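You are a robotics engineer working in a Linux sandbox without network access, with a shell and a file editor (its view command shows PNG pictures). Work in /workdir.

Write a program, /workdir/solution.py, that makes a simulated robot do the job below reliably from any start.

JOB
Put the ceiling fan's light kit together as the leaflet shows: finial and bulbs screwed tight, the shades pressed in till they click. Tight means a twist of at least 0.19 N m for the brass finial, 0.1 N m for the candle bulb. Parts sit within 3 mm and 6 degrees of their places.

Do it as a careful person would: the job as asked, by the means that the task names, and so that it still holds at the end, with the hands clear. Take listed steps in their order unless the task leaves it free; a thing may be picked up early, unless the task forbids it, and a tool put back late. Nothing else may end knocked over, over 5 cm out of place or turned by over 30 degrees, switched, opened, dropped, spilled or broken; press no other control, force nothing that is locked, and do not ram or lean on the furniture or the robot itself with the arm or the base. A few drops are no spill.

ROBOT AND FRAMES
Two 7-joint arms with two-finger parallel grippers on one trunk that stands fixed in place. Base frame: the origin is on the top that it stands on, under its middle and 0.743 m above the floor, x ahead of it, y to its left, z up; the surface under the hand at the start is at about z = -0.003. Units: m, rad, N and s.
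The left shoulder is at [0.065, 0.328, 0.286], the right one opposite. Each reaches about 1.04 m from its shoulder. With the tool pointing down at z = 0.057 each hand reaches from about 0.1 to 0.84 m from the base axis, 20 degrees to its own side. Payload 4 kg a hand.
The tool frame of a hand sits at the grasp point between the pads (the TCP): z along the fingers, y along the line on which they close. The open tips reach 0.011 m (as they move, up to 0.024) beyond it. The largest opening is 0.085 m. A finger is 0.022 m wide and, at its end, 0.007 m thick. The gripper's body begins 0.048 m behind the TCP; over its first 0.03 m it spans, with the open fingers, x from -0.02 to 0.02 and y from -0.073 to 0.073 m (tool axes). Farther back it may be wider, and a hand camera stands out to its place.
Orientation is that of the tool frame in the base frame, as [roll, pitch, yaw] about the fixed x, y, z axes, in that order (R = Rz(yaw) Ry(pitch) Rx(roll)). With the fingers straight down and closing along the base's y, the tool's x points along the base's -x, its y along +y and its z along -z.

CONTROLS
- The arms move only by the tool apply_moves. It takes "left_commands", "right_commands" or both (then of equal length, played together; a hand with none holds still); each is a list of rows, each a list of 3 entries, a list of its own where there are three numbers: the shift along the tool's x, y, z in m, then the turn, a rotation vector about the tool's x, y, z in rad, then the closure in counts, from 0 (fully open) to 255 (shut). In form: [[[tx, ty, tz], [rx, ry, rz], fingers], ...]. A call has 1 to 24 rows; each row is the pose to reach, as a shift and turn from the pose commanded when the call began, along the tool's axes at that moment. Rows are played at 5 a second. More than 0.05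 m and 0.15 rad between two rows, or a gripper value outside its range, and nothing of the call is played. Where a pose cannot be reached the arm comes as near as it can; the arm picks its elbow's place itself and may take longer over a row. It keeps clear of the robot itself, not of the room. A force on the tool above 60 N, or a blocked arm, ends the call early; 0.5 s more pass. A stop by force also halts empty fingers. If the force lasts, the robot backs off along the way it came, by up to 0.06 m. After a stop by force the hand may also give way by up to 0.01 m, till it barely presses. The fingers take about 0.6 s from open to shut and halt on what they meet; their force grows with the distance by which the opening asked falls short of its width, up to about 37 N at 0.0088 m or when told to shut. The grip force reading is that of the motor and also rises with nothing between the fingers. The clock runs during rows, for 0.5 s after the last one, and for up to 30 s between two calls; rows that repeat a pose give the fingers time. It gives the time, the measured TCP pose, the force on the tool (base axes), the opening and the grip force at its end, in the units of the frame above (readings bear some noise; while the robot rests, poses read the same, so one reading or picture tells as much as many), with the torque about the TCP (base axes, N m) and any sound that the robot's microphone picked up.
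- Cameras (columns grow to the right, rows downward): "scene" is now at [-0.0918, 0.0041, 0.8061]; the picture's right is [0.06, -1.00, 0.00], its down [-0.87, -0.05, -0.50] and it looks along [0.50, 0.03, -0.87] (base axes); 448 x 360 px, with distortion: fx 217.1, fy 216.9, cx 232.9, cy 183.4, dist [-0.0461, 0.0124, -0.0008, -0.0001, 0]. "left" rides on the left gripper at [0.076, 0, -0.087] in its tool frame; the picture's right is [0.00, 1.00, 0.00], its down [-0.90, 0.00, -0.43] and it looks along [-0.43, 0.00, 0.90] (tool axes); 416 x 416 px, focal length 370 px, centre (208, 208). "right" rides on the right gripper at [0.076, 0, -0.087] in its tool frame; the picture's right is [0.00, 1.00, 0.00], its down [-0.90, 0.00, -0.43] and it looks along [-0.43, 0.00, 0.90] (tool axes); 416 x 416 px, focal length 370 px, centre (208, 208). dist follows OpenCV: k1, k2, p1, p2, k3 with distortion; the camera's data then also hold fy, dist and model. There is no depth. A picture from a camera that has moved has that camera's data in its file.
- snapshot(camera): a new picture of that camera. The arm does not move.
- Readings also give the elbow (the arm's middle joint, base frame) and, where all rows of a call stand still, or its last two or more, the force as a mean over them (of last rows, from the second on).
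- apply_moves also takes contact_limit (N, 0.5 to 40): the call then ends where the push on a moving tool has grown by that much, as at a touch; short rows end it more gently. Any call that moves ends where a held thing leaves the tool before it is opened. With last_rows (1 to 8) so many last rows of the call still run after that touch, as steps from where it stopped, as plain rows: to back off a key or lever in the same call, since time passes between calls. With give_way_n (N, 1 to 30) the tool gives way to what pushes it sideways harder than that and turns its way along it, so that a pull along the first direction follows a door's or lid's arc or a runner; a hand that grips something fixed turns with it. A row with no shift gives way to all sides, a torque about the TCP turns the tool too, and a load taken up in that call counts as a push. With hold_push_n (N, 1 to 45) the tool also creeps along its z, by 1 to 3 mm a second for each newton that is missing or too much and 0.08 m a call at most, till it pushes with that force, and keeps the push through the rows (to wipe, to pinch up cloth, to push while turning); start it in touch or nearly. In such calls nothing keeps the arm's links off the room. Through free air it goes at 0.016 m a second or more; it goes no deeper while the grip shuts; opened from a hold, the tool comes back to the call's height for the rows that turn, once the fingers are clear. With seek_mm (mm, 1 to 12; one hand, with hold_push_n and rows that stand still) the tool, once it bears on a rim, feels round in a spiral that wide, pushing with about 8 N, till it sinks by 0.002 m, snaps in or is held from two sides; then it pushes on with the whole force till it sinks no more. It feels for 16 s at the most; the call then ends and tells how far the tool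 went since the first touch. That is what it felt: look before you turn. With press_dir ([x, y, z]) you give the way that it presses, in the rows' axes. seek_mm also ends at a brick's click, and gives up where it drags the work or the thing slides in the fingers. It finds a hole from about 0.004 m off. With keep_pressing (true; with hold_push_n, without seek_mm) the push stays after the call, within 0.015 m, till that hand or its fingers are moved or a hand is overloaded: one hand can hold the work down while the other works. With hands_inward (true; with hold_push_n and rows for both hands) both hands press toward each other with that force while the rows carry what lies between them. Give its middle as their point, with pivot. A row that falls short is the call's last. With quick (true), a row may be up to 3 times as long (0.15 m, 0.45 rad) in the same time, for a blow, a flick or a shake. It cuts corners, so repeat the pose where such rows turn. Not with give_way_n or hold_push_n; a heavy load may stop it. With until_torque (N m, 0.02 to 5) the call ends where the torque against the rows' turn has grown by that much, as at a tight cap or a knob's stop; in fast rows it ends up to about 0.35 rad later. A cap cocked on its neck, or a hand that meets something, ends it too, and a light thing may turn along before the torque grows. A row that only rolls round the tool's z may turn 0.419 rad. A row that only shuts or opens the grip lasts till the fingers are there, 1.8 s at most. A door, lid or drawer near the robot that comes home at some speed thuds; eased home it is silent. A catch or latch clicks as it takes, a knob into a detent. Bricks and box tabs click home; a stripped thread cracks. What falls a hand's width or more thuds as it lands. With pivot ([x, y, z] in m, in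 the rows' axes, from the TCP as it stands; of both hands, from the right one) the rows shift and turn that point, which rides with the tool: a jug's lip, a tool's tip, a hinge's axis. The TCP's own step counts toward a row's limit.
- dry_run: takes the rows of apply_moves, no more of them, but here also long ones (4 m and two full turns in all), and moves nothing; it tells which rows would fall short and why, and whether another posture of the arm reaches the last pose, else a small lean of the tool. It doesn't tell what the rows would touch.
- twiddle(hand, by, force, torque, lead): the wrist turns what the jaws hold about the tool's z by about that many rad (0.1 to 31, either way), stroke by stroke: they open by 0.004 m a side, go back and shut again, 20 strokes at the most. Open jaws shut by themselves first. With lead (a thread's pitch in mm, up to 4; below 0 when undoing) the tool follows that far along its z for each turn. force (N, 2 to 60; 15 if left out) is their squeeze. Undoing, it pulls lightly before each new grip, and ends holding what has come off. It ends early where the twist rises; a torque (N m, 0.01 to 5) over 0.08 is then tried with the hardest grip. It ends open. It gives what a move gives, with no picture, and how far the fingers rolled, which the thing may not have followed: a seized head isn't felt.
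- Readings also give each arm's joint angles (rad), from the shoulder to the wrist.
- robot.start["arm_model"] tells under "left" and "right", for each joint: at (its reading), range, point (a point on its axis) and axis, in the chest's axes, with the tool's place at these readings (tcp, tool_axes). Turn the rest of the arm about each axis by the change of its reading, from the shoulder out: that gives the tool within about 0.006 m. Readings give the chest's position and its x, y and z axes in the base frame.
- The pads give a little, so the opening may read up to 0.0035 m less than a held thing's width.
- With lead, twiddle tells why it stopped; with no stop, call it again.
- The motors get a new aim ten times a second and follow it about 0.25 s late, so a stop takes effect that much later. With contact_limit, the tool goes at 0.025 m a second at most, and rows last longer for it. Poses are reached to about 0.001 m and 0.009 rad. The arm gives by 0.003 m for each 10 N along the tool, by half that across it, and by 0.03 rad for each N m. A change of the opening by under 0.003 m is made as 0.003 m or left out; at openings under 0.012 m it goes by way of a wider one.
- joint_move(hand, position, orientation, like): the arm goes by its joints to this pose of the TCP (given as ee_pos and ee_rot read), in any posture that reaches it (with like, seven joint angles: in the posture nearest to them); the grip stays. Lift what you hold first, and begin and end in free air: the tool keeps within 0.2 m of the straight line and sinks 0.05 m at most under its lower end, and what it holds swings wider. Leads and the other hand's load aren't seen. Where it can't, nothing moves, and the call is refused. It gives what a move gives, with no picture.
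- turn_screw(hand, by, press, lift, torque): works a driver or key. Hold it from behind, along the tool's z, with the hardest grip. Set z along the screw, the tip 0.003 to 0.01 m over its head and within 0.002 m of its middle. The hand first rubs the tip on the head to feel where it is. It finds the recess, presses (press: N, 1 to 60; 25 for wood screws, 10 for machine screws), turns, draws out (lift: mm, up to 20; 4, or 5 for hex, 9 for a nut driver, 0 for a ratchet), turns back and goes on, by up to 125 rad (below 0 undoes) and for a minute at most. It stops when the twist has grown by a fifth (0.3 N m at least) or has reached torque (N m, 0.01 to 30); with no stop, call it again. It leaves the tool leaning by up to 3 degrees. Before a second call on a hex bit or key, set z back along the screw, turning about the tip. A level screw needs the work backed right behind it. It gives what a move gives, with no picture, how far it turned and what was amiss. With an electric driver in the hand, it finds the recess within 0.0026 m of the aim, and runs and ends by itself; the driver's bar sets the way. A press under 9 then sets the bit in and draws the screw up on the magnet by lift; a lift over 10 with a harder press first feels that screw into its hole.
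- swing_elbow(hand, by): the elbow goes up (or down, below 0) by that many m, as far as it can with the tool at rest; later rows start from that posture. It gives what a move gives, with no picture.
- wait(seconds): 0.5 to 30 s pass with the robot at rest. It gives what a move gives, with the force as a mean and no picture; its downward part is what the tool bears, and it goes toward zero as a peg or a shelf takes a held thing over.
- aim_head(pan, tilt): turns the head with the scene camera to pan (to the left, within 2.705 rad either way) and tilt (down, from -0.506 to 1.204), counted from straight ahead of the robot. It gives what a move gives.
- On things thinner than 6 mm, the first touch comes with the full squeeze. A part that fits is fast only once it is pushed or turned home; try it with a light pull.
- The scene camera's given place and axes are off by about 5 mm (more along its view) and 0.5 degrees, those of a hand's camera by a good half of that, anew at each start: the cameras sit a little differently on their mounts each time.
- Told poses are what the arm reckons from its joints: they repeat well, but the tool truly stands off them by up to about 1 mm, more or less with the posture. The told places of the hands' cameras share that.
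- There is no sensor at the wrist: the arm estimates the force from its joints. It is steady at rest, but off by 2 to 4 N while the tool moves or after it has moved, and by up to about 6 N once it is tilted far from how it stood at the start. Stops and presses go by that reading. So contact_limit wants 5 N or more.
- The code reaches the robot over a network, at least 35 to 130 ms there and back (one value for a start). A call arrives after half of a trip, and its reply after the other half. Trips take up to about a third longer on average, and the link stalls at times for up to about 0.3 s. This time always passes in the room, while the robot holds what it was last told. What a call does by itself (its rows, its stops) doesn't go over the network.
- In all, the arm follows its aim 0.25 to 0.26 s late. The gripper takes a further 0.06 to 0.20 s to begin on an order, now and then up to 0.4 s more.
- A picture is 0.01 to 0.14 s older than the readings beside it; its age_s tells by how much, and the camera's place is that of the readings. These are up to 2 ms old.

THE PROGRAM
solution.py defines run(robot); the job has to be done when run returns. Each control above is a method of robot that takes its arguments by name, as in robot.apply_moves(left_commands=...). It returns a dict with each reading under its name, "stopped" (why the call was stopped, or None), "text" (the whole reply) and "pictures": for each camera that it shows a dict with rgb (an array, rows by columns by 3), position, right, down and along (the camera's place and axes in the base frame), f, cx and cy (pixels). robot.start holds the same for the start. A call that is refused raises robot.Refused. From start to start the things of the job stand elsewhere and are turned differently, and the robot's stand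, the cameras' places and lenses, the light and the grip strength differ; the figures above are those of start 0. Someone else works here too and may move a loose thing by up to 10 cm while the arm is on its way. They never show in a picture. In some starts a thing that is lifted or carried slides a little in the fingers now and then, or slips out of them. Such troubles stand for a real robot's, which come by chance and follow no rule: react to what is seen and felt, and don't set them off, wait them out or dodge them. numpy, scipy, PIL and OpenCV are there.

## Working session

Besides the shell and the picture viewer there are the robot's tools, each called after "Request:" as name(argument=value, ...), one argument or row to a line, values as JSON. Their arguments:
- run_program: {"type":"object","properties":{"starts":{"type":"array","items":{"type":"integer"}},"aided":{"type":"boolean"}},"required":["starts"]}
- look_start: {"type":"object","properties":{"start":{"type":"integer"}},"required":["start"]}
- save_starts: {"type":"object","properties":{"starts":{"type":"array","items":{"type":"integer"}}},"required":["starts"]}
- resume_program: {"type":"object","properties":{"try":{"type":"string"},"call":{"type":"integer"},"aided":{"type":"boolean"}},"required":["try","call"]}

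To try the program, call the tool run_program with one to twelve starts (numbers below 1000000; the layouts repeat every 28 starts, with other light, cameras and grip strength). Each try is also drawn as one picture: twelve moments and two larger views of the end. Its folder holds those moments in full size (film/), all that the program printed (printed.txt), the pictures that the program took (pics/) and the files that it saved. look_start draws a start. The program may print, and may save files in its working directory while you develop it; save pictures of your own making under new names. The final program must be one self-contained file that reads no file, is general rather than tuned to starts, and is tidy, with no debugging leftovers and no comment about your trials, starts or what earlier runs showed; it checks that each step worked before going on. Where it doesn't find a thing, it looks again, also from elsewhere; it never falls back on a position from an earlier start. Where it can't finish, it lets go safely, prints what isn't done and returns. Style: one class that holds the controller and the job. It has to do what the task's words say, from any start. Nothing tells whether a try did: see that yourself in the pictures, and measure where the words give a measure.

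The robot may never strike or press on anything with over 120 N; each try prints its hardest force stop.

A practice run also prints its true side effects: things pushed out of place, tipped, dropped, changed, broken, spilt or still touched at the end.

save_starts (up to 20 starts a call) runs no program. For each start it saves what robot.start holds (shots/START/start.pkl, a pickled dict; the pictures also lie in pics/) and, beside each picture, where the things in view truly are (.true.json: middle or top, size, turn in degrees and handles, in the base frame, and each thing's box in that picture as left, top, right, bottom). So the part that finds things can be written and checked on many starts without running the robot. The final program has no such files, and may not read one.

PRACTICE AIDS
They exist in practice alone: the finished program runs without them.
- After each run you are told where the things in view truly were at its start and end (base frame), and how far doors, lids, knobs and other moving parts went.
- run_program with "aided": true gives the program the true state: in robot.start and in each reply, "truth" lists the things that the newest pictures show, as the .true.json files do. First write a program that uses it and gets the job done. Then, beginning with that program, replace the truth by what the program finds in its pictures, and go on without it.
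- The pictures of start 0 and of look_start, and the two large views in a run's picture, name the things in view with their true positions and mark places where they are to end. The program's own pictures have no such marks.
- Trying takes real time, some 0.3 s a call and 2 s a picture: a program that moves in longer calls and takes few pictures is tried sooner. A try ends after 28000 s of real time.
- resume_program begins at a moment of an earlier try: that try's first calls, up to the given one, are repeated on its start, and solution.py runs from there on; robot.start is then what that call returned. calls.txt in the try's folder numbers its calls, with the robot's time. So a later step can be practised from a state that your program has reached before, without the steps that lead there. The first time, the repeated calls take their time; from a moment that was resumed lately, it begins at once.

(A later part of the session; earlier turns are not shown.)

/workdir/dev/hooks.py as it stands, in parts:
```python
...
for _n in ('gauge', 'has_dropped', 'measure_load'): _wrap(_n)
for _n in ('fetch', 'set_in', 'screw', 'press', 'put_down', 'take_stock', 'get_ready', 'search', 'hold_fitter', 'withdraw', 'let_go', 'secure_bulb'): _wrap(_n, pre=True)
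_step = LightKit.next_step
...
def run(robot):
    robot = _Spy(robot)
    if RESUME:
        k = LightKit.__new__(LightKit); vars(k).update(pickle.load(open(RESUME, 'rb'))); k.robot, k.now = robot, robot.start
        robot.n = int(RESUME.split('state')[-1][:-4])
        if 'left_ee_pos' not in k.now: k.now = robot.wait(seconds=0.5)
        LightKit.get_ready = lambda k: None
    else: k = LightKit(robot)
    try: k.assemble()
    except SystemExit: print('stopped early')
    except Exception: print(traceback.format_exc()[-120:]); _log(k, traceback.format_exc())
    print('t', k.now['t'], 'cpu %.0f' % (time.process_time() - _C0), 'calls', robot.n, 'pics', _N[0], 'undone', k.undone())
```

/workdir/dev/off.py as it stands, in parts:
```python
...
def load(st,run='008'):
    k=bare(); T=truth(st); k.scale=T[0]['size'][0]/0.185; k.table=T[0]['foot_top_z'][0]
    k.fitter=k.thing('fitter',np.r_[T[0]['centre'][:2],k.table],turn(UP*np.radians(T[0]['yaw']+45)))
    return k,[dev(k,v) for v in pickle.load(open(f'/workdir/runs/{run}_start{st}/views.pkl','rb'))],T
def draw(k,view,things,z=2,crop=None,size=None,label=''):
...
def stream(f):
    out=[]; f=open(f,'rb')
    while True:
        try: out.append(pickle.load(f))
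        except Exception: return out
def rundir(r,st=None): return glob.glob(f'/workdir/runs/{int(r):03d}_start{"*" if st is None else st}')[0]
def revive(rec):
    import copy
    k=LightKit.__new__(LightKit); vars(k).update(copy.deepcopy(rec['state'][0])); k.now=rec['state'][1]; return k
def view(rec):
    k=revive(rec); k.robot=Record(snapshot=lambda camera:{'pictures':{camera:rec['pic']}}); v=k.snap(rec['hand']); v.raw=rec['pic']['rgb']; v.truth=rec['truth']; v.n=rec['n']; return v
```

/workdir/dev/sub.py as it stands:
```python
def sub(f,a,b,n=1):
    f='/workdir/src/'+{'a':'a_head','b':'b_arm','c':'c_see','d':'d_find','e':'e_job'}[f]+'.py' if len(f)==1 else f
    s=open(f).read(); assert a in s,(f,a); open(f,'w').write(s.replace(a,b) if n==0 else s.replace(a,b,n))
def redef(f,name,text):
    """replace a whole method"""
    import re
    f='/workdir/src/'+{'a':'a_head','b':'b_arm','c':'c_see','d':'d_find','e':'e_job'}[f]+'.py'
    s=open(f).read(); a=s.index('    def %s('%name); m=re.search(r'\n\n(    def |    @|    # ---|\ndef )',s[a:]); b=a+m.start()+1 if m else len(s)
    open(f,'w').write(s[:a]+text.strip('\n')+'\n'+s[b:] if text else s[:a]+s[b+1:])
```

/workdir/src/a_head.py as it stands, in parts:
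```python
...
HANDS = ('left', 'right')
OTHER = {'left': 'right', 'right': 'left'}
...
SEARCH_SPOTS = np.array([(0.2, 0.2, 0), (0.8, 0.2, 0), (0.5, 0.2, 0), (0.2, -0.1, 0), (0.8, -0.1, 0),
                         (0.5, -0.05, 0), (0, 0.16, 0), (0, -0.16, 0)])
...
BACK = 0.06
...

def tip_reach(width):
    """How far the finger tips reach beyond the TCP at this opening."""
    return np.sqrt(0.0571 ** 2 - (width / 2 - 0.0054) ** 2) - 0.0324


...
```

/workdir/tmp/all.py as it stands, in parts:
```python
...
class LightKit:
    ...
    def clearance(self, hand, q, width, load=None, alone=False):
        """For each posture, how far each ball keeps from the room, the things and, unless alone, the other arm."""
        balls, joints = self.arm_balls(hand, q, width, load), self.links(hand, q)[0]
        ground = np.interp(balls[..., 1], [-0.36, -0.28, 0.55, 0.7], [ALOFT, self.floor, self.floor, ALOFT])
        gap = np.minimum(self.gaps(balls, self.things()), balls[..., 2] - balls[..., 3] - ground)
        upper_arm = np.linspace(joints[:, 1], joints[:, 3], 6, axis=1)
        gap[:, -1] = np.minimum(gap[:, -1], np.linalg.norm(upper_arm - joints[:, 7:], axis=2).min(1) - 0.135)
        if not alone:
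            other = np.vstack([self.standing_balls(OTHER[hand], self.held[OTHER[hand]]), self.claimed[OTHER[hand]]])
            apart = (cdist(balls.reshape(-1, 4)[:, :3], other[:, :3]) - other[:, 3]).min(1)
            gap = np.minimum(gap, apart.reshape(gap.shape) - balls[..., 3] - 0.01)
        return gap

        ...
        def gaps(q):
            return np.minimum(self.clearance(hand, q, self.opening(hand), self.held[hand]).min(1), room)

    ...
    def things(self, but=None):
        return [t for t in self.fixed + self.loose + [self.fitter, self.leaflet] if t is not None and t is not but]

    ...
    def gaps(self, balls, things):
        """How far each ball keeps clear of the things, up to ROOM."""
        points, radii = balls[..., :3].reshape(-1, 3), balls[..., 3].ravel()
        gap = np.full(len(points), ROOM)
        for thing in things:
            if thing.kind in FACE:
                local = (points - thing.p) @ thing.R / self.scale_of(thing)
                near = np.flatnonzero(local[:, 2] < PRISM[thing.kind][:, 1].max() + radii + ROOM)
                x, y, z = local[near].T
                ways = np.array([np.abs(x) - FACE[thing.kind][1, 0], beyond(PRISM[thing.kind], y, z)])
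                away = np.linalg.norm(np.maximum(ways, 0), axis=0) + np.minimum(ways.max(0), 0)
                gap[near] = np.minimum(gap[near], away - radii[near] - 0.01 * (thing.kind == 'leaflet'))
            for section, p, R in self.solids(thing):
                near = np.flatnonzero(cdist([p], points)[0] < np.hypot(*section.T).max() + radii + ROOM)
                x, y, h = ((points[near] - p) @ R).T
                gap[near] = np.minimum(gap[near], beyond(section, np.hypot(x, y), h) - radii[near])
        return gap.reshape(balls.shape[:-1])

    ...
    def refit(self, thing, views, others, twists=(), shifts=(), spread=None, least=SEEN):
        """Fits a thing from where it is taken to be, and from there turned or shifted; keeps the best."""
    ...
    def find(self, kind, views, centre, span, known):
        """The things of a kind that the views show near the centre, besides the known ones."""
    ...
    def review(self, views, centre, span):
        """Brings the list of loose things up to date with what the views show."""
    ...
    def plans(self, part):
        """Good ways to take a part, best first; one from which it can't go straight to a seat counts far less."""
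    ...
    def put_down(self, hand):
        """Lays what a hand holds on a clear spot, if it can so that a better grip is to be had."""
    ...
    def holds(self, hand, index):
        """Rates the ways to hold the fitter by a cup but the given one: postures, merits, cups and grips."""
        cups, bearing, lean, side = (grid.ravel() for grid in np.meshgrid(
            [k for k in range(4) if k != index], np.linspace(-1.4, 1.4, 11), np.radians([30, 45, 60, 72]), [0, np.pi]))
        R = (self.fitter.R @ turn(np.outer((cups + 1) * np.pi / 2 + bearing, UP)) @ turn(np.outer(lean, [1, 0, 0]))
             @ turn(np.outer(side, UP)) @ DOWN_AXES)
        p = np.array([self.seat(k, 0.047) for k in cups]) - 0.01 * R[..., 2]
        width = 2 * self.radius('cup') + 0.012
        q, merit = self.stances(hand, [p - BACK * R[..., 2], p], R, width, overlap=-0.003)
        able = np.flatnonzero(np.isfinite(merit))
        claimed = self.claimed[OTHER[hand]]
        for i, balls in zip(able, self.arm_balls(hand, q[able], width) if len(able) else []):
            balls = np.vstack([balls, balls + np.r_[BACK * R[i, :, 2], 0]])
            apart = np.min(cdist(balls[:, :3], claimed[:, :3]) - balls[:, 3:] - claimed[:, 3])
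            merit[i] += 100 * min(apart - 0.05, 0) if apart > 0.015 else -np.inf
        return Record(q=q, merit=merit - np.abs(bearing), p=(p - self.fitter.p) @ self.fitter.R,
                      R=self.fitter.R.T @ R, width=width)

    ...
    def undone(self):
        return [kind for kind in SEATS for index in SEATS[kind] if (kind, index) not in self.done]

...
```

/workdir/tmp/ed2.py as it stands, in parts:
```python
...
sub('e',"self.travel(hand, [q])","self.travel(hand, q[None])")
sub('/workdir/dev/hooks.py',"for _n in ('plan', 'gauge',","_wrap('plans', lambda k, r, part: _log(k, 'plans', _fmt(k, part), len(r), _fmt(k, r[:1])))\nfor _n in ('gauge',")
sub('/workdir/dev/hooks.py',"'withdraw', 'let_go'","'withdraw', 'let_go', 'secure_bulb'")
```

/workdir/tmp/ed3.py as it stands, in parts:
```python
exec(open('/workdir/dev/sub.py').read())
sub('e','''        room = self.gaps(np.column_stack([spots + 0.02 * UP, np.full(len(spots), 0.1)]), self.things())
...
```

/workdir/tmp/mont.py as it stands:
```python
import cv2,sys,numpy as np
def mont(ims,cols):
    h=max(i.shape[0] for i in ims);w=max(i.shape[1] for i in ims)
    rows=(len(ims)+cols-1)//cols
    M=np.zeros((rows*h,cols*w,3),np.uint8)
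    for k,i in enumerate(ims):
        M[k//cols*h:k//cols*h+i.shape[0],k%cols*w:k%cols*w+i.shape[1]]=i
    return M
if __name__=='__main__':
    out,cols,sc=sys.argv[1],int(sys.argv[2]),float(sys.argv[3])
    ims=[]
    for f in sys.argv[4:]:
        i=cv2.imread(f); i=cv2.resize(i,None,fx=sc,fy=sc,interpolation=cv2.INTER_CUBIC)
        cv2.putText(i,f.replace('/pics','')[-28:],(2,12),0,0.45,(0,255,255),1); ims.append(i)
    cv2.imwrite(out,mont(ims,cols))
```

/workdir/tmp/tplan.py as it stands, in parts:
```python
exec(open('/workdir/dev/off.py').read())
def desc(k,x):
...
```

Request:
run_program(
  starts=[11,14,15,16,17,118,112,115,119,122,124,146],
)

```text
start 11: the simulator could not run this start; take another

start 14: the program did not end by itself; ended at 1401 s after 574 calls; force stops 0; side effects: fanlight shade2 is still touched; picture: runs/045_start14/film.png
truly, at the start (base frame, m): fan light fitter middle [0.513, 0.027, 0.032], turned 93.0 degrees; brass centre cover middle [0.322, 0.279, 0.008], turned 179.0 degrees; brass finial middle [0.257, 0.28, 0.01], turned -43.0 degrees; candle bulb middle [0.321, 0.216, 0.04], turned 179.0 degrees; candle bulb middle [0.364, -0.029, 0.007], turned 150.0 degrees; candle bulb middle [0.251, 0.217, 0.04], turned 179.0 degrees; candle bulb middle [0.219, 0.092, 0.013], turned 18.0 degrees; amber tulip shade middle [0.912, 0.256, 0.039], turned 10.0 degrees; amber tulip shade middle [0.744, 0.241, 0.039], turned 176.0 degrees; amber tulip shade middle [0.855, 0.083, 0.039], turned 79.0 degrees; amber tulip shade middle [0.734, 0.108, 0.039], turned 176.0 degrees; fan light leaflet middle [0.406, -0.204, 0.124], turned 178.0 degrees; keep carton short first flap middle [0.44,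 -0.529, 0.193], turned to 138.8 degrees (shut 0.0, open 190.0)
truly, at the end (base frame, m): fan light fitter middle [0.514, 0.025, 0.032], turned 89.0 degrees; brass centre cover middle [0.514, 0.026, 0.049], turned 145.0 degrees; brass finial middle [0.514, 0.025, 0.077], turned 74.0 degrees; candle bulb middle [0.58, 0.089, 0.082], turned -30.0 degrees; candle bulb middle [0.45, 0.091, 0.082], turned -137.0 degrees; candle bulb middle [0.448, -0.038, 0.082], turned 141.0 degrees; amber tulip shade middle [0.577, -0.041, 0.074], turned 131.0 degrees; amber tulip shade middle [0.449, 0.091, 0.179], turned -12.0 degrees; amber tulip shade middle [0.58, 0.089, 0.074], turned 96.0 degrees; fan light leaflet middle [0.406, -0.204, 0.124], turned 178.0 degrees; bulb board middle [0.286, 0.202, 0.002], turned 179.0 degrees; shade board middle [0.806, 0.169, -0.005], turned 176.0 degrees
truly, parts that move: keep carton short first flap turns from 0 (shut) to 190 (open) degrees: 138.8 at the start, 138.8 to 138.8 on the way, 138.8 at the end; keep carton long front flap turns from 0 (shut) to 190 (open) degrees: 150.2 at the start, 150.2 to 150.2 on the way, 150.2 at the end

start 15: the simulator could not run this start; take another

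start 16: the program did not end by itself; ended at 340 s after 120 calls; force stops 0; side effects: fanlight finial is still touched; picture: runs/045_start16/film.png
truly, at the start (base frame, m): fan light fitter middle [0.515, 0.088, 0.039], turned -62.0 degrees; brass centre cover middle [0.325, 0.273, 0.014], turned 180.0 degrees; brass finial middle [0.243, 0.274, 0.021], turned 180.0 degrees; candle bulb middle [0.324, 0.21, 0.046], turned 180.0 degrees; candle bulb middle [0.324, 0.137, 0.046], turned 180.0 degrees; candle bulb middle [0.22, 0.206, 0.019], turned 31.0 degrees; candle bulb middle [0.247, 0.05, 0.013], turned 162.0 degrees; amber tulip shade middle [0.907, 0.268, 0.045], turned -151.0 degrees; amber tulip shade middle [0.738, 0.278, 0.045], turned 97.0 degrees; amber tulip shade middle [0.869, 0.108, 0.045], turned 165.0 degrees; amber tulip shade middle [0.751, 0.152, 0.045], turned 178.0 degrees; fan light leaflet middle [0.46, -0.191, 0.13], turned -173.0 degrees; bulb board middle [0.289, 0.196, 0.008], turned 180.0 degrees
truly, at the end (base frame, m): fan light fitter middle [0.516, 0.088, 0.039], turned -63.0 degrees; brass centre cover middle [0.517, 0.088, 0.055], turned 165.0 degrees; brass finial middle [0.517, 0.089, 0.112], turned 150.0 degrees; candle bulb middle [0.324, 0.21, 0.046], turned 180.0 degrees; candle bulb middle [0.324, 0.137, 0.046], turned 180.0 degrees; candle bulb middle [0.148, -0.031, 0.013], turned 94.0 degrees; candle bulb middle [0.247, 0.05, 0.013], turned 162.0 degrees; amber tulip shade middle [0.907, 0.268, 0.045], turned -151.0 degrees; amber tulip shade middle [0.738, 0.278, 0.045], turned 97.0 degrees; amber tulip shade middle [0.869, 0.108, 0.045], turned 165.0 degrees; bulb board middle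 [0.289, 0.196, 0.008], turned 180.0 degrees; fan light leaflet middle [0.46, -0.191, 0.13], turned -173.0 degrees; shade board middle [0.814, 0.21, 0.001], turned 178.0 degrees
truly, parts that move: keep carton short first flap turns from 0 (shut) to 190 (open) degrees: 180.9 at the start, 180.9 to 180.9 on the way, 180.9 at the end; keep carton long front flap turns from 0 (shut) to 190 (open) degrees: 150.2 at the start, 150.2 to 150.2 on the way, 150.2 at the end

start 17: the program ran to its end; ended at 1698 s after 662 calls; force stops 0; side effects: none; picture: runs/045_start17/film.png
truly, at the start (base frame, m): fan light fitter middle [0.484, 0.073, 0.035], turned -178.0 degrees; brass centre cover middle [0.248, 0.293, 0.011], turned -178.0 degrees; brass finial middle [0.168, 0.291, 0.017], turned -178.0 degrees; candle bulb middle [0.25, 0.23, 0.043], turned -178.0 degrees; candle bulb middle [0.252, 0.158, 0.043], turned -178.0 degrees; candle bulb middle [0.067, 0.222, 0.01], turned -20.0 degrees; candle bulb middle [0.178, 0.105, 0.016], turned -142.0 degrees; amber tulip shade middle [0.84, 0.294, 0.041], turned 103.0 degrees; amber tulip shade middle [0.667, 0.295, 0.041], turned -178.0 degrees; amber tulip shade middle [0.696, 0.028, 0.035], turned 85.0 degrees; amber tulip shade middle [0.671, 0.162, 0.041], turned -178.0 degrees; fan light leaflet middle [0.555, -0.173, 0.127], turned 172.0 degrees; bulb board middle [0.216, 0.215, 0.005], turned -178.0 degrees
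truly, at the end (base frame, m): fan light fitter middle [0.472, 0.074, 0.035], turned 176.0 degrees; brass centre cover middle [0.473, 0.074, 0.051], turned 146.0 degrees; brass finial middle [0.472, 0.074, 0.079], turned -9.0 degrees; candle bulb middle [0.414, 0.143, 0.084], turned -162.0 degrees; candle bulb middle [0.541, 0.133, 0.084], turned 88.0 degrees; candle bulb middle [0.404, 0.015, 0.084], turned 16.0 degrees; candle bulb middle [0.531, 0.005, 0.084], turned 113.0 degrees; amber tulip shade middle [0.404, 0.015, 0.076], turned -61.0 degrees; amber tulip shade middle [0.414, 0.143, 0.076], turned -59.0 degrees; amber tulip shade middle [0.531, 0.005, 0.076], turned 42.0 degrees; amber tulip shade middle [0.541, 0.133, 0.076], turned -148.0 degrees; keep carton short first flap middle [0.446, -0.489, 0.149], turned to 187.7 degrees (shut 0.0, open 190.0); keep carton long front flap middle [0.288, -0.703, 0.201], turned to 138.4 degrees (shut 0.0, open 190.0); keep carton long rear flap middle [0.615, -0.694, 0.203], turned to 136.1 degrees (shut 0.0, open 190.0)
truly, parts that move: keep carton short first flap turns from 0 (shut) to 190 (open) degrees: 187.7 at the start, 187.7 to 187.7 on the way, 187.7 at the end; keep carton long rear flap turns from 0 (shut) to 190 (open) degrees: 136.1 at the start, 136.1 to 136.1 on the way, 136.1 at the end; keep carton long front flap turns from 0 (shut) to 190 (open) degrees: 138.4 at the start, 138.4 to 138.4 on the way, 138.4 at the end
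The light kit is put together.
t 1697.9 cpu 190 calls 662 pics 131 undone []

start 118: the program ran to its end; ended at 1936 s after 752 calls; force stops 0; side effects: none; picture: runs/045_start118/film.png
truly, at the start (base frame, m): fan light fitter middle [0.486, 0.102, 0.034], turned 85.0 degrees; brass centre cover middle [0.321, 0.3, 0.009], turned -180.0 degrees; brass finial middle [0.192, 0.251, 0.006], turned 137.0 degrees; candle bulb middle [0.324, 0.203, 0.013], turned 81.0 degrees; candle bulb middle [0.276, 0.11, 0.014], turned -157.0 degrees; candle bulb middle [0.266, 0.187, 0.014], turned -154.0 degrees; candle bulb middle [0.218, 0.102, 0.013], turned 132.0 degrees; amber tulip shade middle [0.923, 0.321, 0.04], turned -78.0 degrees; amber tulip shade middle [0.731, 0.292, 0.04], turned 176.0 degrees; amber tulip shade middle [0.868, 0.118, 0.04], turned 169.0 degrees; amber tulip shade middle [0.722, 0.162, 0.04], turned 176.0 degrees; fan light leaflet middle [0.503, -0.171, 0.125], turned 165.0 degrees; bulb board middle [0.286, 0.221, 0.003], turned -180.0 degrees
truly, at the end (base frame, m): fan light fitter middle [0.48, 0.115, 0.034], turned 82.0 degrees; brass centre cover middle [0.481, 0.114, 0.05], turned 162.0 degrees; brass finial middle [0.48, 0.115, 0.078], turned -35.0 degrees; candle bulb middle [0.425, 0.189, 0.083], turned 149.0 degrees; candle bulb middle [0.555, 0.17, 0.083], turned 151.0 degrees; candle bulb middle [0.535, 0.041, 0.083], turned -126.0 degrees; candle bulb middle [0.406, 0.06, 0.083], turned 1.0 degrees; amber tulip shade middle [0.406, 0.06, 0.075], turned 130.0 degrees; amber tulip shade middle [0.425, 0.189, 0.075], turned -101.0 degrees; amber tulip shade middle [0.535, 0.041, 0.075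], turned 85.0 degrees; amber tulip shade middle [0.555, 0.17, 0.075], turned 103.0 degrees; keep carton short first flap middle [0.502, -0.513, 0.182], turned to 139.0 degrees (shut 0.0, open 190.0); keep carton long front flap middle [0.342, -0.699, 0.177], turned to 150.1 degrees (shut 0.0, open 190.0)
truly, parts that move: keep carton short first flap turns from 0 (shut) to 190 (open) degrees: 139 at the start, 139 to 139 on the way, 139 at the end; keep carton long front flap turns from 0 (shut) to 190 (open) degrees: 150.1 at the start, 150.1 to 150.1 on the way, 150.1 at the end; keep carton long rear flap turns from 0 (shut) to 190 (open) degrees: 154.2 at the start, 154.2 to 154.2 on the way, 154.2 at the end
Setback: the shade did not stay in its seat.
The light kit is put together.
t 1935.5 cpu 195 calls 750 pics 156 undone []

start 112: the program ran to its end; ended at 1684 s after 670 calls; force stops 0; side effects: none; picture: runs/045_start112/film.png
truly, at the start (base frame, m): fan light fitter middle [0.435, 0.011, 0.037], turned 92.0 degrees; brass centre cover middle [0.293, 0.255, 0.013], turned 175.0 degrees; brass finial middle [0.17, 0.278, 0.009], turned 109.0 degrees; candle bulb middle [0.205, 0.163, 0.017], turned 115.0 degrees; candle bulb middle [0.187, 0.017, 0.012], turned 23.0 degrees; candle bulb middle [0.22, 0.2, 0.044], turned 175.0 degrees; candle bulb middle [0.251, 0.126, 0.018], turned -44.0 degrees; amber tulip shade middle [0.866, 0.186, 0.042], turned 103.0 degrees; amber tulip shade middle [0.721, 0.211, 0.042], turned 172.0 degrees; amber tulip shade middle [0.838, 0.039, 0.042], turned 129.0 degrees; amber tulip shade middle [0.705, 0.094, 0.042], turned 172.0 degrees; fan light leaflet middle [0.412,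 -0.238, 0.13], turned 175.0 degrees; bulb board middle [0.252, 0.183, 0.008], turned 175.0 degrees
truly, at the end (base frame, m): fan light fitter middle [0.43, 0.015, 0.037], turned 87.0 degrees; brass centre cover middle [0.431, 0.015, 0.053], turned 140.0 degrees; brass finial middle [0.43, 0.015, 0.08], turned 22.0 degrees; candle bulb middle [0.364, -0.044, 0.084], turned -95.0 degrees; candle bulb middle [0.489, -0.051, 0.084], turned -117.0 degrees; candle bulb middle [0.496, 0.074, 0.084], turned -107.0 degrees; candle bulb middle [0.371, 0.081, 0.084], turned 172.0 degrees; amber tulip shade middle [0.371, 0.081, 0.076], turned -91.0 degrees; amber tulip shade middle [0.489, -0.051, 0.076], turned 110.0 degrees; amber tulip shade middle [0.364, -0.044, 0.076], turned 24.0 degrees; amber tulip shade middle [0.496, 0.074, 0.076], turned 97.0 degrees; keep carton short first flap middle [0.397, -0.547, 0.153], turned to 182.5 degrees (shut 0.0, open 190.0); keep carton long front flap middle [0.223, -0.738, 0.203], turned to 132.6 degrees (shut 0.0, open 190.0)
truly, parts that move: keep carton short first flap turns from 0 (shut) to 190 (open) degrees: 182.5 at the start, 182.5 to 182.5 on the way, 182.5 at the end; keep carton long front flap turns from 0 (shut) to 190 (open) degrees: 132.6 at the start, 132.6 to 132.6 on the way, 132.6 at the end
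Setback: there is no clear way for the right arm.
The light kit is put together.
t 1684.1 cpu 176 calls 670 pics 137 undone []

start 115: the program ran to its end; ended at 2006 s after 791 calls; force stops 0; side effects: none; picture: runs/045_start115/film.png
truly, at the start (base frame, m): fan light fitter middle [0.467, 0.048, 0.039], turned -155.0 degrees; brass centre cover middle [0.282, 0.29, 0.015], turned 180.0 degrees; brass finial middle [0.199, 0.291, 0.021], turned 180.0 degrees; candle bulb middle [0.282, 0.226, 0.047], turned 180.0 degrees; candle bulb middle [0.156, 0.089, 0.017], turned 174.0 degrees; candle bulb middle [0.113, 0.212, 0.014], turned 38.0 degrees; candle bulb middle [0.226, 0.111, 0.019], turned 51.0 degrees; amber tulip shade middle [0.894, 0.219, 0.045], turned -124.0 degrees; amber tulip shade middle [0.753, 0.205, 0.045], turned 103.0 degrees; amber tulip shade middle [0.814, 0.054, 0.045], turned 166.0 degrees; amber tulip shade middle [0.69, 0.069, 0.045], turned -141.0 degrees; fan light leaflet middle [0.542, -0.239, 0.131], turned 162.0 degrees; bulb board middle [0.246, 0.212, 0.009], turned 180.0 degrees
truly, at the end (base frame, m): fan light fitter middle [0.465, 0.051, 0.039], turned -159.0 degrees; brass centre cover middle [0.466, 0.052, 0.056], turned 146.0 degrees; brass finial middle [0.465, 0.051, 0.084], turned 101.0 degrees; candle bulb middle [0.504, 0.136, 0.089], turned 24.0 degrees; candle bulb middle [0.381, 0.09, 0.089], turned 126.0 degrees; candle bulb middle [0.55, 0.013, 0.089], turned 101.0 degrees; candle bulb middle [0.427, -0.033, 0.089], turned -11.0 degrees; amber tulip shade middle [0.427, -0.033, 0.081], turned 86.0 degrees; amber tulip shade middle [0.55, 0.013, 0.081], turned 104.0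 degrees; amber tulip shade middle [0.381, 0.09, 0.081], turned 18.0 degrees; amber tulip shade middle [0.504, 0.136, 0.081], turned 39.0 degrees; keep carton short first flap middle [0.372, -0.517, 0.185], turned to 166.2 degrees (shut 0.0, open 190.0); keep carton long front flap middle [0.159, -0.715, 0.191], turned to 165.7 degrees (shut 0.0, open 190.0); keep carton long rear flap middle [0.535, -0.759, 0.168], turned to 186.4 degrees (shut 0.0, open 190.0)
truly, parts that move: keep carton short first flap turns from 0 (shut) to 190 (open) degrees: 166.2 at the start, 166.2 to 166.2 on the way, 166.2 at the end; keep carton long front flap turns from 0 (shut) to 190 (open) degrees: 165.7 at the start, 165.7 to 165.7 on the way, 165.7 at the end; keep carton long rear flap turns from 0 (shut) to 190 (open) degrees: 186.4 at the start, 186.4 to 186.4 on the way, 186.4 at the end
The light kit is put together.
t 2005.6 cpu 226 calls 786 pics 151 undone []

start 119: the program ran to its end; ended at 1582 s after 650 calls; force stops 0; side effects: none; picture: runs/045_start119/film.png
truly, at the start (base frame, m): fan light fitter middle [0.528, 0.113, 0.034], turned -94.0 degrees; brass centre cover middle [0.305, 0.333, 0.008], turned 178.0 degrees; brass finial middle [0.188, 0.317, 0.01], turned -40.0 degrees; candle bulb middle [0.276, 0.242, 0.013], turned 129.0 degrees; candle bulb middle [0.309, 0.143, 0.013], turned 65.0 degrees; candle bulb middle [0.199, 0.258, 0.013], turned 52.0 degrees; candle bulb middle [0.232, 0.16, 0.013], turned 118.0 degrees; amber tulip shade middle [0.895, 0.397, 0.039], turned -99.0 degrees; amber tulip shade middle [0.762, 0.348, 0.039], turned 66.0 degrees; amber tulip shade middle [0.855, 0.213, 0.039], turned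 -177.0 degrees; amber tulip shade middle [0.736, 0.186, 0.039], turned 10.0 degrees; fan light leaflet middle [0.555, -0.147, 0.124], turned -171.0 degrees; bulb board middle [0.265, 0.253, 0.002], turned 178.0 degrees
truly, at the end (base frame, m): fan light fitter middle [0.524, 0.112, 0.034], turned -99.0 degrees; brass centre cover middle [0.525, 0.112, 0.051], turned 157.0 degrees; brass finial middle [0.524, 0.112, 0.08], turned 179.0 degrees; candle bulb middle [0.467, 0.19, 0.086], turned -1.0 degrees; candle bulb middle [0.602, 0.169, 0.086], turned -158.0 degrees; candle bulb middle [0.447, 0.056, 0.086], turned -125.0 degrees; candle bulb middle [0.581, 0.035, 0.086], turned -76.0 degrees; amber tulip shade middle [0.447, 0.056, 0.077], turned 98.0 degrees; amber tulip shade middle [0.467, 0.19, 0.077], turned -45.0 degrees; amber tulip shade middle [0.581, 0.035, 0.077], turned -133.0 degrees; amber tulip shade middle [0.602, 0.169, 0.077], turned -39.0 degrees; keep carton long front flap middle [0.357, -0.671, 0.15], turned to 179.2 degrees (shut 0.0, open 190.0); keep carton short first flap middle [0.516, -0.463, 0.144], turned to 180.5 degrees (shut 0.0, open 190.0)
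truly, parts that move: keep carton long front flap turns from 0 (shut) to 190 (open) degrees: 179.2 at the start, 179.2 to 179.2 on the way, 179.2 at the end; keep carton short first flap turns from 0 (shut) to 190 (open) degrees: 180.5 at the start, 180.5 to 180.5 on the way, 180.5 at the end; keep carton long rear flap turns from 0 (shut) to 190 (open) degrees: 163.7 at the start, 163.7 to 163.7 on the way, 163.7 at the end
The light kit is put together.
t 1581.9 cpu 169 calls 647 pics 132 undone []

start 122: the program ran to its end; ended at 1597 s after 650 calls; force stops 0; side effects: none; picture: runs/045_start122/film.png
truly, at the start (base frame, m): fan light fitter middle [0.525, 0.158, 0.043], turned -171.0 degrees; brass centre cover middle [0.302, 0.342, 0.017], turned -174.0 degrees; brass finial middle [0.202, 0.282, 0.019], turned 47.0 degrees; candle bulb middle [0.308, 0.274, 0.051], turned -174.0 degrees; candle bulb middle [0.316, 0.068, 0.015], turned 157.0 degrees; candle bulb middle [0.191, 0.22, 0.021], turned 137.0 degrees; candle bulb middle [0.28, 0.215, 0.021], turned 155.0 degrees; amber tulip shade middle [0.854, 0.39, 0.049], turned -18.0 degrees; amber tulip shade middle [0.739, 0.368, 0.049], turned -180.0 degrees; amber tulip shade middle [0.881, 0.215, 0.049], turned -116.0 degrees; amber tulip shade middle [0.739, 0.247, 0.049], turned -180.0 degrees; bulb board middle [0.272, 0.254, 0.01], turned -174.0 degrees; fan light leaflet middle [0.619, -0.128, 0.131], turned -178.0 degrees
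truly, at the end (base frame, m): fan light fitter middle [0.525, 0.159, 0.043], turned -175.0 degrees; brass centre cover middle [0.525, 0.159, 0.061], turned 149.0 degrees; brass finial middle [0.525, 0.159, 0.091], turned 55.0 degrees; candle bulb middle [0.589, 0.234, 0.096], turned -83.0 degrees; candle bulb middle [0.45, 0.222, 0.096], turned -118.0 degrees; candle bulb middle [0.601, 0.095, 0.096], turned 127.0 degrees; candle bulb middle [0.461, 0.083, 0.096], turned -16.0 degrees; amber tulip shade middle [0.45, 0.222, 0.087], turned -153.0 degrees; amber tulip shade middle [0.589, 0.234, 0.087], turned 121.0 degrees; amber tulip shade middle [0.461, 0.083, 0.087], turned 109.0 degrees; amber tulip shade middle [0.601, 0.095, 0.087], turned -165.0 degrees; keep carton long front flap middle [0.381, -0.662, 0.174], turned to 174.6 degrees (shut 0.0, open 190.0); keep carton short first flap middle [0.544, -0.438, 0.181], turned to 162.8 degrees (shut 0.0, open 190.0)
truly, parts that move: keep carton short first flap turns from 0 (shut) to 190 (open) degrees: 162.8 at the start, 162.8 to 162.8 on the way, 162.8 at the end; keep carton long front flap turns from 0 (shut) to 190 (open) degrees: 174.6 at the start, 174.6 to 174.6 on the way, 174.6 at the end
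The light kit is put together.
t 1596.7 cpu 156 calls 649 pics 131 undone []

start 124: the program ran to its end; ended at 2076 s after 817 calls; force stops 0; side effects: none; picture: runs/045_start124/film.png
truly, at the start (base frame, m): fan light fitter middle [0.531, 0.192, 0.038], turned -55.0 degrees; brass centre cover middle [0.297, 0.357, 0.014], turned -174.0 degrees; brass finial middle [0.225, 0.339, 0.015], turned -11.0 degrees; candle bulb middle [0.321, 0.26, 0.018], turned 68.0 degrees; candle bulb middle [0.418, 0.164, 0.012], turned 169.0 degrees; candle bulb middle [0.214, 0.252, 0.018], turned 86.0 degrees; candle bulb middle [0.2, 0.185, 0.018], turned 103.0 degrees; amber tulip shade middle [0.872, 0.41, 0.045], turned 66.0 degrees; amber tulip shade middle [0.725, 0.374, 0.045], turned -173.0 degrees; amber tulip shade middle [0.88, 0.25, 0.045], turned -175.0 degrees; amber tulip shade middle [0.753, 0.118, 0.031], turned 19.0 degrees; fan light leaflet middle [0.533, -0.08, 0.13], turned -169.0 degrees; bulb board middle [0.27, 0.275, 0.008], turned -174.0 degrees
truly, at the end (base frame, m): fan light fitter middle [0.527, 0.2, 0.038], turned -64.0 degrees; brass centre cover middle [0.528, 0.2, 0.055], turned 147.0 degrees; brass finial middle [0.527, 0.2, 0.083], turned 13.0 degrees; candle bulb middle [0.614, 0.17, 0.088], turned 4.0 degrees; candle bulb middle [0.44, 0.229, 0.088], turned 27.0 degrees; candle bulb middle [0.497, 0.112, 0.088], turned -157.0 degrees; candle bulb middle [0.556, 0.287, 0.088], turned -176.0 degrees; amber tulip shade middle [0.44, 0.229, 0.079], turned -164.0 degrees; amber tulip shade middle [0.556, 0.287, 0.079], turned -105.0 degrees; amber tulip shade middle [0.614, 0.17, 0.079], turned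 92.0 degrees; amber tulip shade middle [0.497, 0.112, 0.079], turned 164.0 degrees; keep carton long front flap middle [0.423, -0.649, 0.184], turned to 157.1 degrees (shut 0.0, open 190.0); keep carton short first flap middle [0.569, -0.424, 0.167], turned to 169.5 degrees (shut 0.0, open 190.0)
truly, parts that move: keep carton long front flap turns from 0 (shut) to 190 (open) degrees: 157.1 at the start, 157.1 to 157.1 on the way, 157.1 at the end; keep carton short first flap turns from 0 (shut) to 190 (open) degrees: 169.5 at the start, 169.5 to 169.5 on the way, 169.5 at the end; keep carton long rear flap turns from 0 (shut) to 190 (open) degrees: 174.7 at the start, 174.7 to 174.7 on the way, 174.7 at the end
Setback: the finial is not between the fingers.
Setback: the shade is not between the fingers.
The light kit is put together.
t 2075.5 cpu 206 calls 813 pics 172 undone []

start 146: the program ran to its end; ended at 1767 s after 698 calls; force stops 0; side effects: none; picture: runs/045_start146/film.png
truly, at the start (base frame, m): fan light fitter middle [0.486, 0.102, 0.034], turned 85.0 degrees; brass centre cover middle [0.321, 0.3, 0.009], turned -180.0 degrees; brass finial middle [0.195, 0.256, 0.007], turned 140.0 degrees; candle bulb middle [0.324, 0.203, 0.013], turned 81.0 degrees; candle bulb middle [0.291, 0.115, 0.013], turned -148.0 degrees; candle bulb middle [0.269, 0.191, 0.013], turned 62.0 degrees; candle bulb middle [0.218, 0.102, 0.013], turned 132.0 degrees; amber tulip shade middle [0.923, 0.321, 0.04], turned -78.0 degrees; amber tulip shade middle [0.731, 0.292, 0.04], turned 176.0 degrees; amber tulip shade middle [0.868, 0.118, 0.04], turned 169.0 degrees; amber tulip shade middle [0.722, 0.162, 0.04], turned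 176.0 degrees; fan light leaflet middle [0.503, -0.171, 0.125], turned 165.0 degrees; bulb board middle [0.286, 0.221, 0.003], turned -180.0 degrees
truly, at the end (base frame, m): fan light fitter middle [0.48, 0.098, 0.034], turned 87.0 degrees; brass centre cover middle [0.48, 0.098, 0.05], turned 167.0 degrees; brass finial middle [0.48, 0.098, 0.078], turned -15.0 degrees; candle bulb middle [0.541, 0.03, 0.083], turned -177.0 degrees; candle bulb middle [0.548, 0.16, 0.083], turned -145.0 degrees; candle bulb middle [0.411, 0.036, 0.083], turned 112.0 degrees; candle bulb middle [0.418, 0.167, 0.083], turned -66.0 degrees; amber tulip shade middle [0.541, 0.03, 0.075], turned 163.0 degrees; amber tulip shade middle [0.411, 0.036, 0.075], turned -64.0 degrees; amber tulip shade middle [0.418, 0.167, 0.075], turned 20.0 degrees; amber tulip shade middle [0.548, 0.16, 0.075], turned 163.0 degrees; keep carton short first flap middle [0.502, -0.513, 0.182], turned to 139.0 degrees (shut 0.0, open 190.0); keep carton long front flap middle [0.342, -0.699, 0.177], turned to 150.1 degrees (shut 0.0, open 190.0)
truly, parts that move: keep carton short first flap turns from 0 (shut) to 190 (open) degrees: 139 at the start, 139 to 139 on the way, 139 at the end; keep carton long front flap turns from 0 (shut) to 190 (open) degrees: 150.1 at the start, 150.1 to 150.1 on the way, 150.1 at the end; keep carton long rear flap turns from 0 (shut) to 190 (open) degrees: 154.2 at the start, 154.2 to 154.2 on the way, 154.2 at the end
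The light kit is put together.
t 1766.8 cpu 186 calls 696 pics 139 undone []
```

```bash
cd /workdir; for s in 14 16; do echo == $s; ls -la --time-style=full-iso runs/045_start$s | grep -v state; tail -c 600 runs/045_start$s/printed.txt; tail -n 6 runs/045_start$s/trace.txt | cut -c1-220; tail -n 4 runs/045_start$s/calls.txt | cut -c1-300; done; ls runs/ | grep 045; df -h /workdir /tmp | cat; du -sh runs; free -g
```

```text
== 14
total 64112
drwxr-xr-x   4 agent agent     4096 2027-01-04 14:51:05.774824734 +0000 .
drwxr-xr-x 108 agent agent     4096 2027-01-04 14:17:12.066750404 +0000 ..
-rw-r--r--   1 agent agent    13258 1970-01-01 00:00:00.000000000 +0000 calls.txt
drwxr-xr-x   2 agent agent     4096 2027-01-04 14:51:05.718824732 +0000 film
-rw-r--r--   1 agent agent  1533883 1970-01-01 00:00:00.000000000 +0000 film.png
drwxr-xr-x   2 agent agent    12288 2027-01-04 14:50:20.190428821 +0000 pics
-rw-r--r--   1 agent agent        0 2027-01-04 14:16:39.329351834 +0000 printed.txt
-rw-r--r--   1 agent agent    80771 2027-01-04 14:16:39.046937151 +0000 solution.py
-rw-r--r--   1 agent agent    79904 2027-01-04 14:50:20.198823068 +0000 trace.txt
-rw-r--r--   1 agent agent 63622173 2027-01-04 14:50:20.198823068 +0000 views.pkl
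1394.1   161  #570 joint r [0.4162, -0.1072, 0.2659]  dq 0.00 q[ 0.44  0.12 -0.    1.92 -0.21  0.82 -2.52]  
1394.1   161  snap right v114 [ 0.357 -0.188  0.324] [ 0.41  0.56 -0.72]
1394.1   161  refit <fitter [0.513  0.025  0.0429] [0.72 0.69 0.  ] 0.71> [v114] True
1395.3   161  #572 apply l [0.4438, 0.1296, 0.2162]  F[-2.7, -0.9, 0.9] M0.22 w0.0065 rows1  
1401.3   162  #573 joint r [0.4493, 0.0059, 0.2181]  dq 0.01 q[ 0.26  0.47 -0.01  1.93 -1.15  0.88 -1.  ]  
1401.3   162  snap right v115 [ 0.449 -0.11   0.221] [ 0.    0.95 -0.3 ]
571 1394.1 s snapshot
572 1395.3 s apply_moves
573 1401.3 s joint_move
574 1401.4 s snapshot
== 16
total 18896
drwxr-xr-x   4 agent agent     4096 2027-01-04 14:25:14.438768034 +0000 .
drwxr-xr-x 108 agent agent     4096 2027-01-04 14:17:12.066750404 +0000 ..
-rw-r--r--   1 agent agent     2581 1970-01-01 00:00:00.000000000 +0000 calls.txt
drwxr-xr-x   2 agent agent     4096 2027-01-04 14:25:14.390768032 +0000 film
-rw-r--r--   1 agent agent  1444618 1970-01-01 00:00:00.000000000 +0000 film.png
drwxr-xr-x   2 agent agent     4096 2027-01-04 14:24:25.614795411 +0000 pics
-rw-r--r--   1 agent agent        0 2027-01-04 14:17:12.358750414 +0000 printed.txt
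-rw-r--r--   1 agent agent    80771 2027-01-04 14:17:12.075479142 +0000 solution.py
-rw-r--r--   1 agent agent    16828 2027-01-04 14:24:25.634766250 +0000 trace.txt
-rw-r--r--   1 agent agent 17737383 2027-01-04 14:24:25.634766250 +0000 views.pkl
 325.9    59  #116 apply r [0.5169, 0.0884, 0.1238]  F[-0.1, 0.2, -0.5] M0.12 w0.0253 rows3  
 325.9    59     off [-0.4  0.9 -0.7]
 331.1    61  #117 joint l [0.5993, 0.4715, 0.1381]  dq 0.14 q[-0.22  0.51  0.04  2.    0.05  0.06 -1.4 ]  
 334.7    61  #118 joint l [0.6268, 0.4377, 0.1043]  dq 0.05 q[-0.51  0.81 -0.04  2.2   0.73 -0.89 -1.36]  
 339.5    61  #119 joint l [0.4916, 0.1646, 0.1156]  dq 0.04 q[-0.39  1.14 -0.04  2.08  1.62 -1.42  0.07]  
 339.5    61  snap left v32 [0.467 0.239 0.202] [ 0.27 -0.81 -0.53]
117 331.1 s joint_move
118 334.7 s joint_move
119 339.5 s joint_move
120 339.5 s snapshot
045_start112
045_start115
045_start118
045_start119
045_start122
045_start124
045_start14
045_start146
045_start16
045_start17
Filesystem      Size  Used Avail Use% Mounted on
/dev/vda        252G  6.5G   75G   8% /
/dev/vda        252G  6.5G   75G   8% /
5.0G	runs
               total        used        free      shared  buff/cache   available
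Mem:               3           0           3           0           0           3
Swap:              0           0           0
```

```bash
cd /workdir && cat > tmp/e.py <<'E'
exec(open('/workdir/dev/sub.py').read())
sub('a','''def tip_reach(width):''','''def apart(balls, others):
    """How far each ball (x, y, z, radius) keeps clear of the other balls."""
    batches = np.array_split(balls.reshape(-1, 4), 1 + balls.size // 4000)
    gap = np.concatenate([(cdist(batch[:, :3], others[:, :3]) - others[:, 3]).min(1) for batch in batches])
    return gap.reshape(balls.shape[:-1]) - balls[..., 3]


def tip_reach(width):''')
sub('b','''            apart = (cdist(balls.reshape(-1, 4)[:, :3], other[:, :3]) - other[:, 3]).min(1)
            gap = np.minimum(gap, apart.reshape(gap.shape) - balls[..., 3] - 0.01)
''','''            gap = np.minimum(gap, apart(balls, other) - 0.01)
''')
sub('e','''        claimed = self.claimed[OTHER[hand]]
''','')
sub('e','''            balls = np.vstack([balls, balls + np.r_[BACK * R[i, :, 2], 0]])
            apart = np.min(cdist(balls[:, :3], claimed[:, :3]) - balls[:, 3:] - claimed[:, 3])
            merit[i] += 100 * min(apart - 0.05, 0) if apart > 0.015 else -np.inf
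''','''            gap = apart(np.vstack([balls, balls + np.r_[BACK * R[i, :, 2], 0]]), self.claimed[OTHER[hand]]).min()
            merit[i] += 100 * min(gap - 0.05, 0) if gap > 0.015 else -np.inf
''')
sub('c','''        points, radii = balls[..., :3].reshape(-1, 3), balls[..., 3].ravel()
''','''        if balls.size > 80000:
            return np.concatenate([self.gaps(half, things) for half in np.array_split(balls, 2)])
        points, radii = balls[..., :3].reshape(-1, 3), balls[..., 3].ravel()
''')
sub('/workdir/dev/hooks.py',"'undone', k.undone())","'undone', k.undone(), 'MB', __import__('resource').getrusage(0).ru_maxrss // 1024)")
E
python tmp/e.py; python tmp/mem.py; cat > tmp/mem2.py <<'E'
exec(open('/workdir/dev/off.py').read())
import tracemalloc
S=stream(rundir(45,124)+'/views.pkl')
def m(name,f):
    tracemalloc.start(); t=time.time()
    try: f()
    except StopIteration: pass
    print(name,'peak MB %.0f'%(tracemalloc.get_traced_memory()[1]/1e6),'%.1f'%(time.time()-t)); tracemalloc.stop()
def stop(*a): raise StopIteration
k=revive(S[20])
for x in {t.kind:t for t in k.loose if t.kind!='board'}.values(): m('plans '+x.kind,lambda:k.plans(x))
V=[view(S[i]) for i in range(12)]
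m('fitter',lambda:k.find('fitter',V[0:4:2],(0.5,0.05),0.24,k.fixed))
m('leaflet',lambda:k.find('leaflet',V[0:4],k.fitter.p,0.36,k.fixed))
k.loose=[]; m('review',lambda:k.review(V[10:12],SEARCH_SPOTS[0],0.24))
k=revive(S[-2]); m('refit',lambda:k.refit(k.fitter,[view(S[-2]),view(S[-1])],k.things()))
for r in S:
    k=revive(r); h=[h for h in HANDS if k.held[h] and k.held[h].kind=='bulb']
    if h: k.travel=stop; k.park=lambda h:None; m('put_down',lambda:k.put_down(h[0])); break
E
python tmp/mem2.py; grep -n '!' runs/045_start{118,112,124}/trace.txt | cut -c1-200
```

```text
257 -2.02999595236908 1291 3
14 peak MB 20.595815 2.778843879699707
56 -9.838623300577787 1507 2
16 peak MB 19.406211 0.7511086463928223
plans bulb peak MB 36 1.2
plans finial peak MB 16 0.4
plans shade peak MB 59 1.1
fitter peak MB 63 11.0
leaflet peak MB 66 12.4
review peak MB 63 36.6
refit peak MB 112 1.8
put_down peak MB 40 1.3
runs/045_start118/trace.txt:209: 338.8    54  !call Refused('it found no way there; nothing moved')
runs/045_start118/trace.txt:361: 629.6    75  !call Refused('it found no way there; nothing moved')
runs/045_start118/trace.txt:995:1638.9   166  !set_in RuntimeError('the shade did not stay in its seat')
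runs/045_start112/trace.txt:665:1119.2   125   !hold_fitter RuntimeError('there is no clear way for the right arm')
runs/045_start112/trace.txt:666:1119.2   125  !screw RuntimeError('there is no clear way for the right arm')
runs/045_start124/trace.txt:157: 284.1    53  !call Refused('it found no way there; nothing moved')
runs/045_start124/trace.txt:159: 286.1    53  !set_in RuntimeError('the finial is not between the fingers')
runs/045_start124/trace.txt:211: 362.9    60  !call Refused('it found no way there; nothing moved')
runs/045_start124/trace.txt:561: 972.1    98  !call Refused('it found no way there; nothing moved')
runs/045_start124/trace.txt:563: 976.3    98  !call Refused('it found no way there; nothing moved')
runs/045_start124/trace.txt:991:1623.3   161  !move RuntimeError('the shade is not between the fingers')
runs/045_start124/trace.txt:992:1623.3   161  !fetch RuntimeError('the shade is not between the fingers')
```

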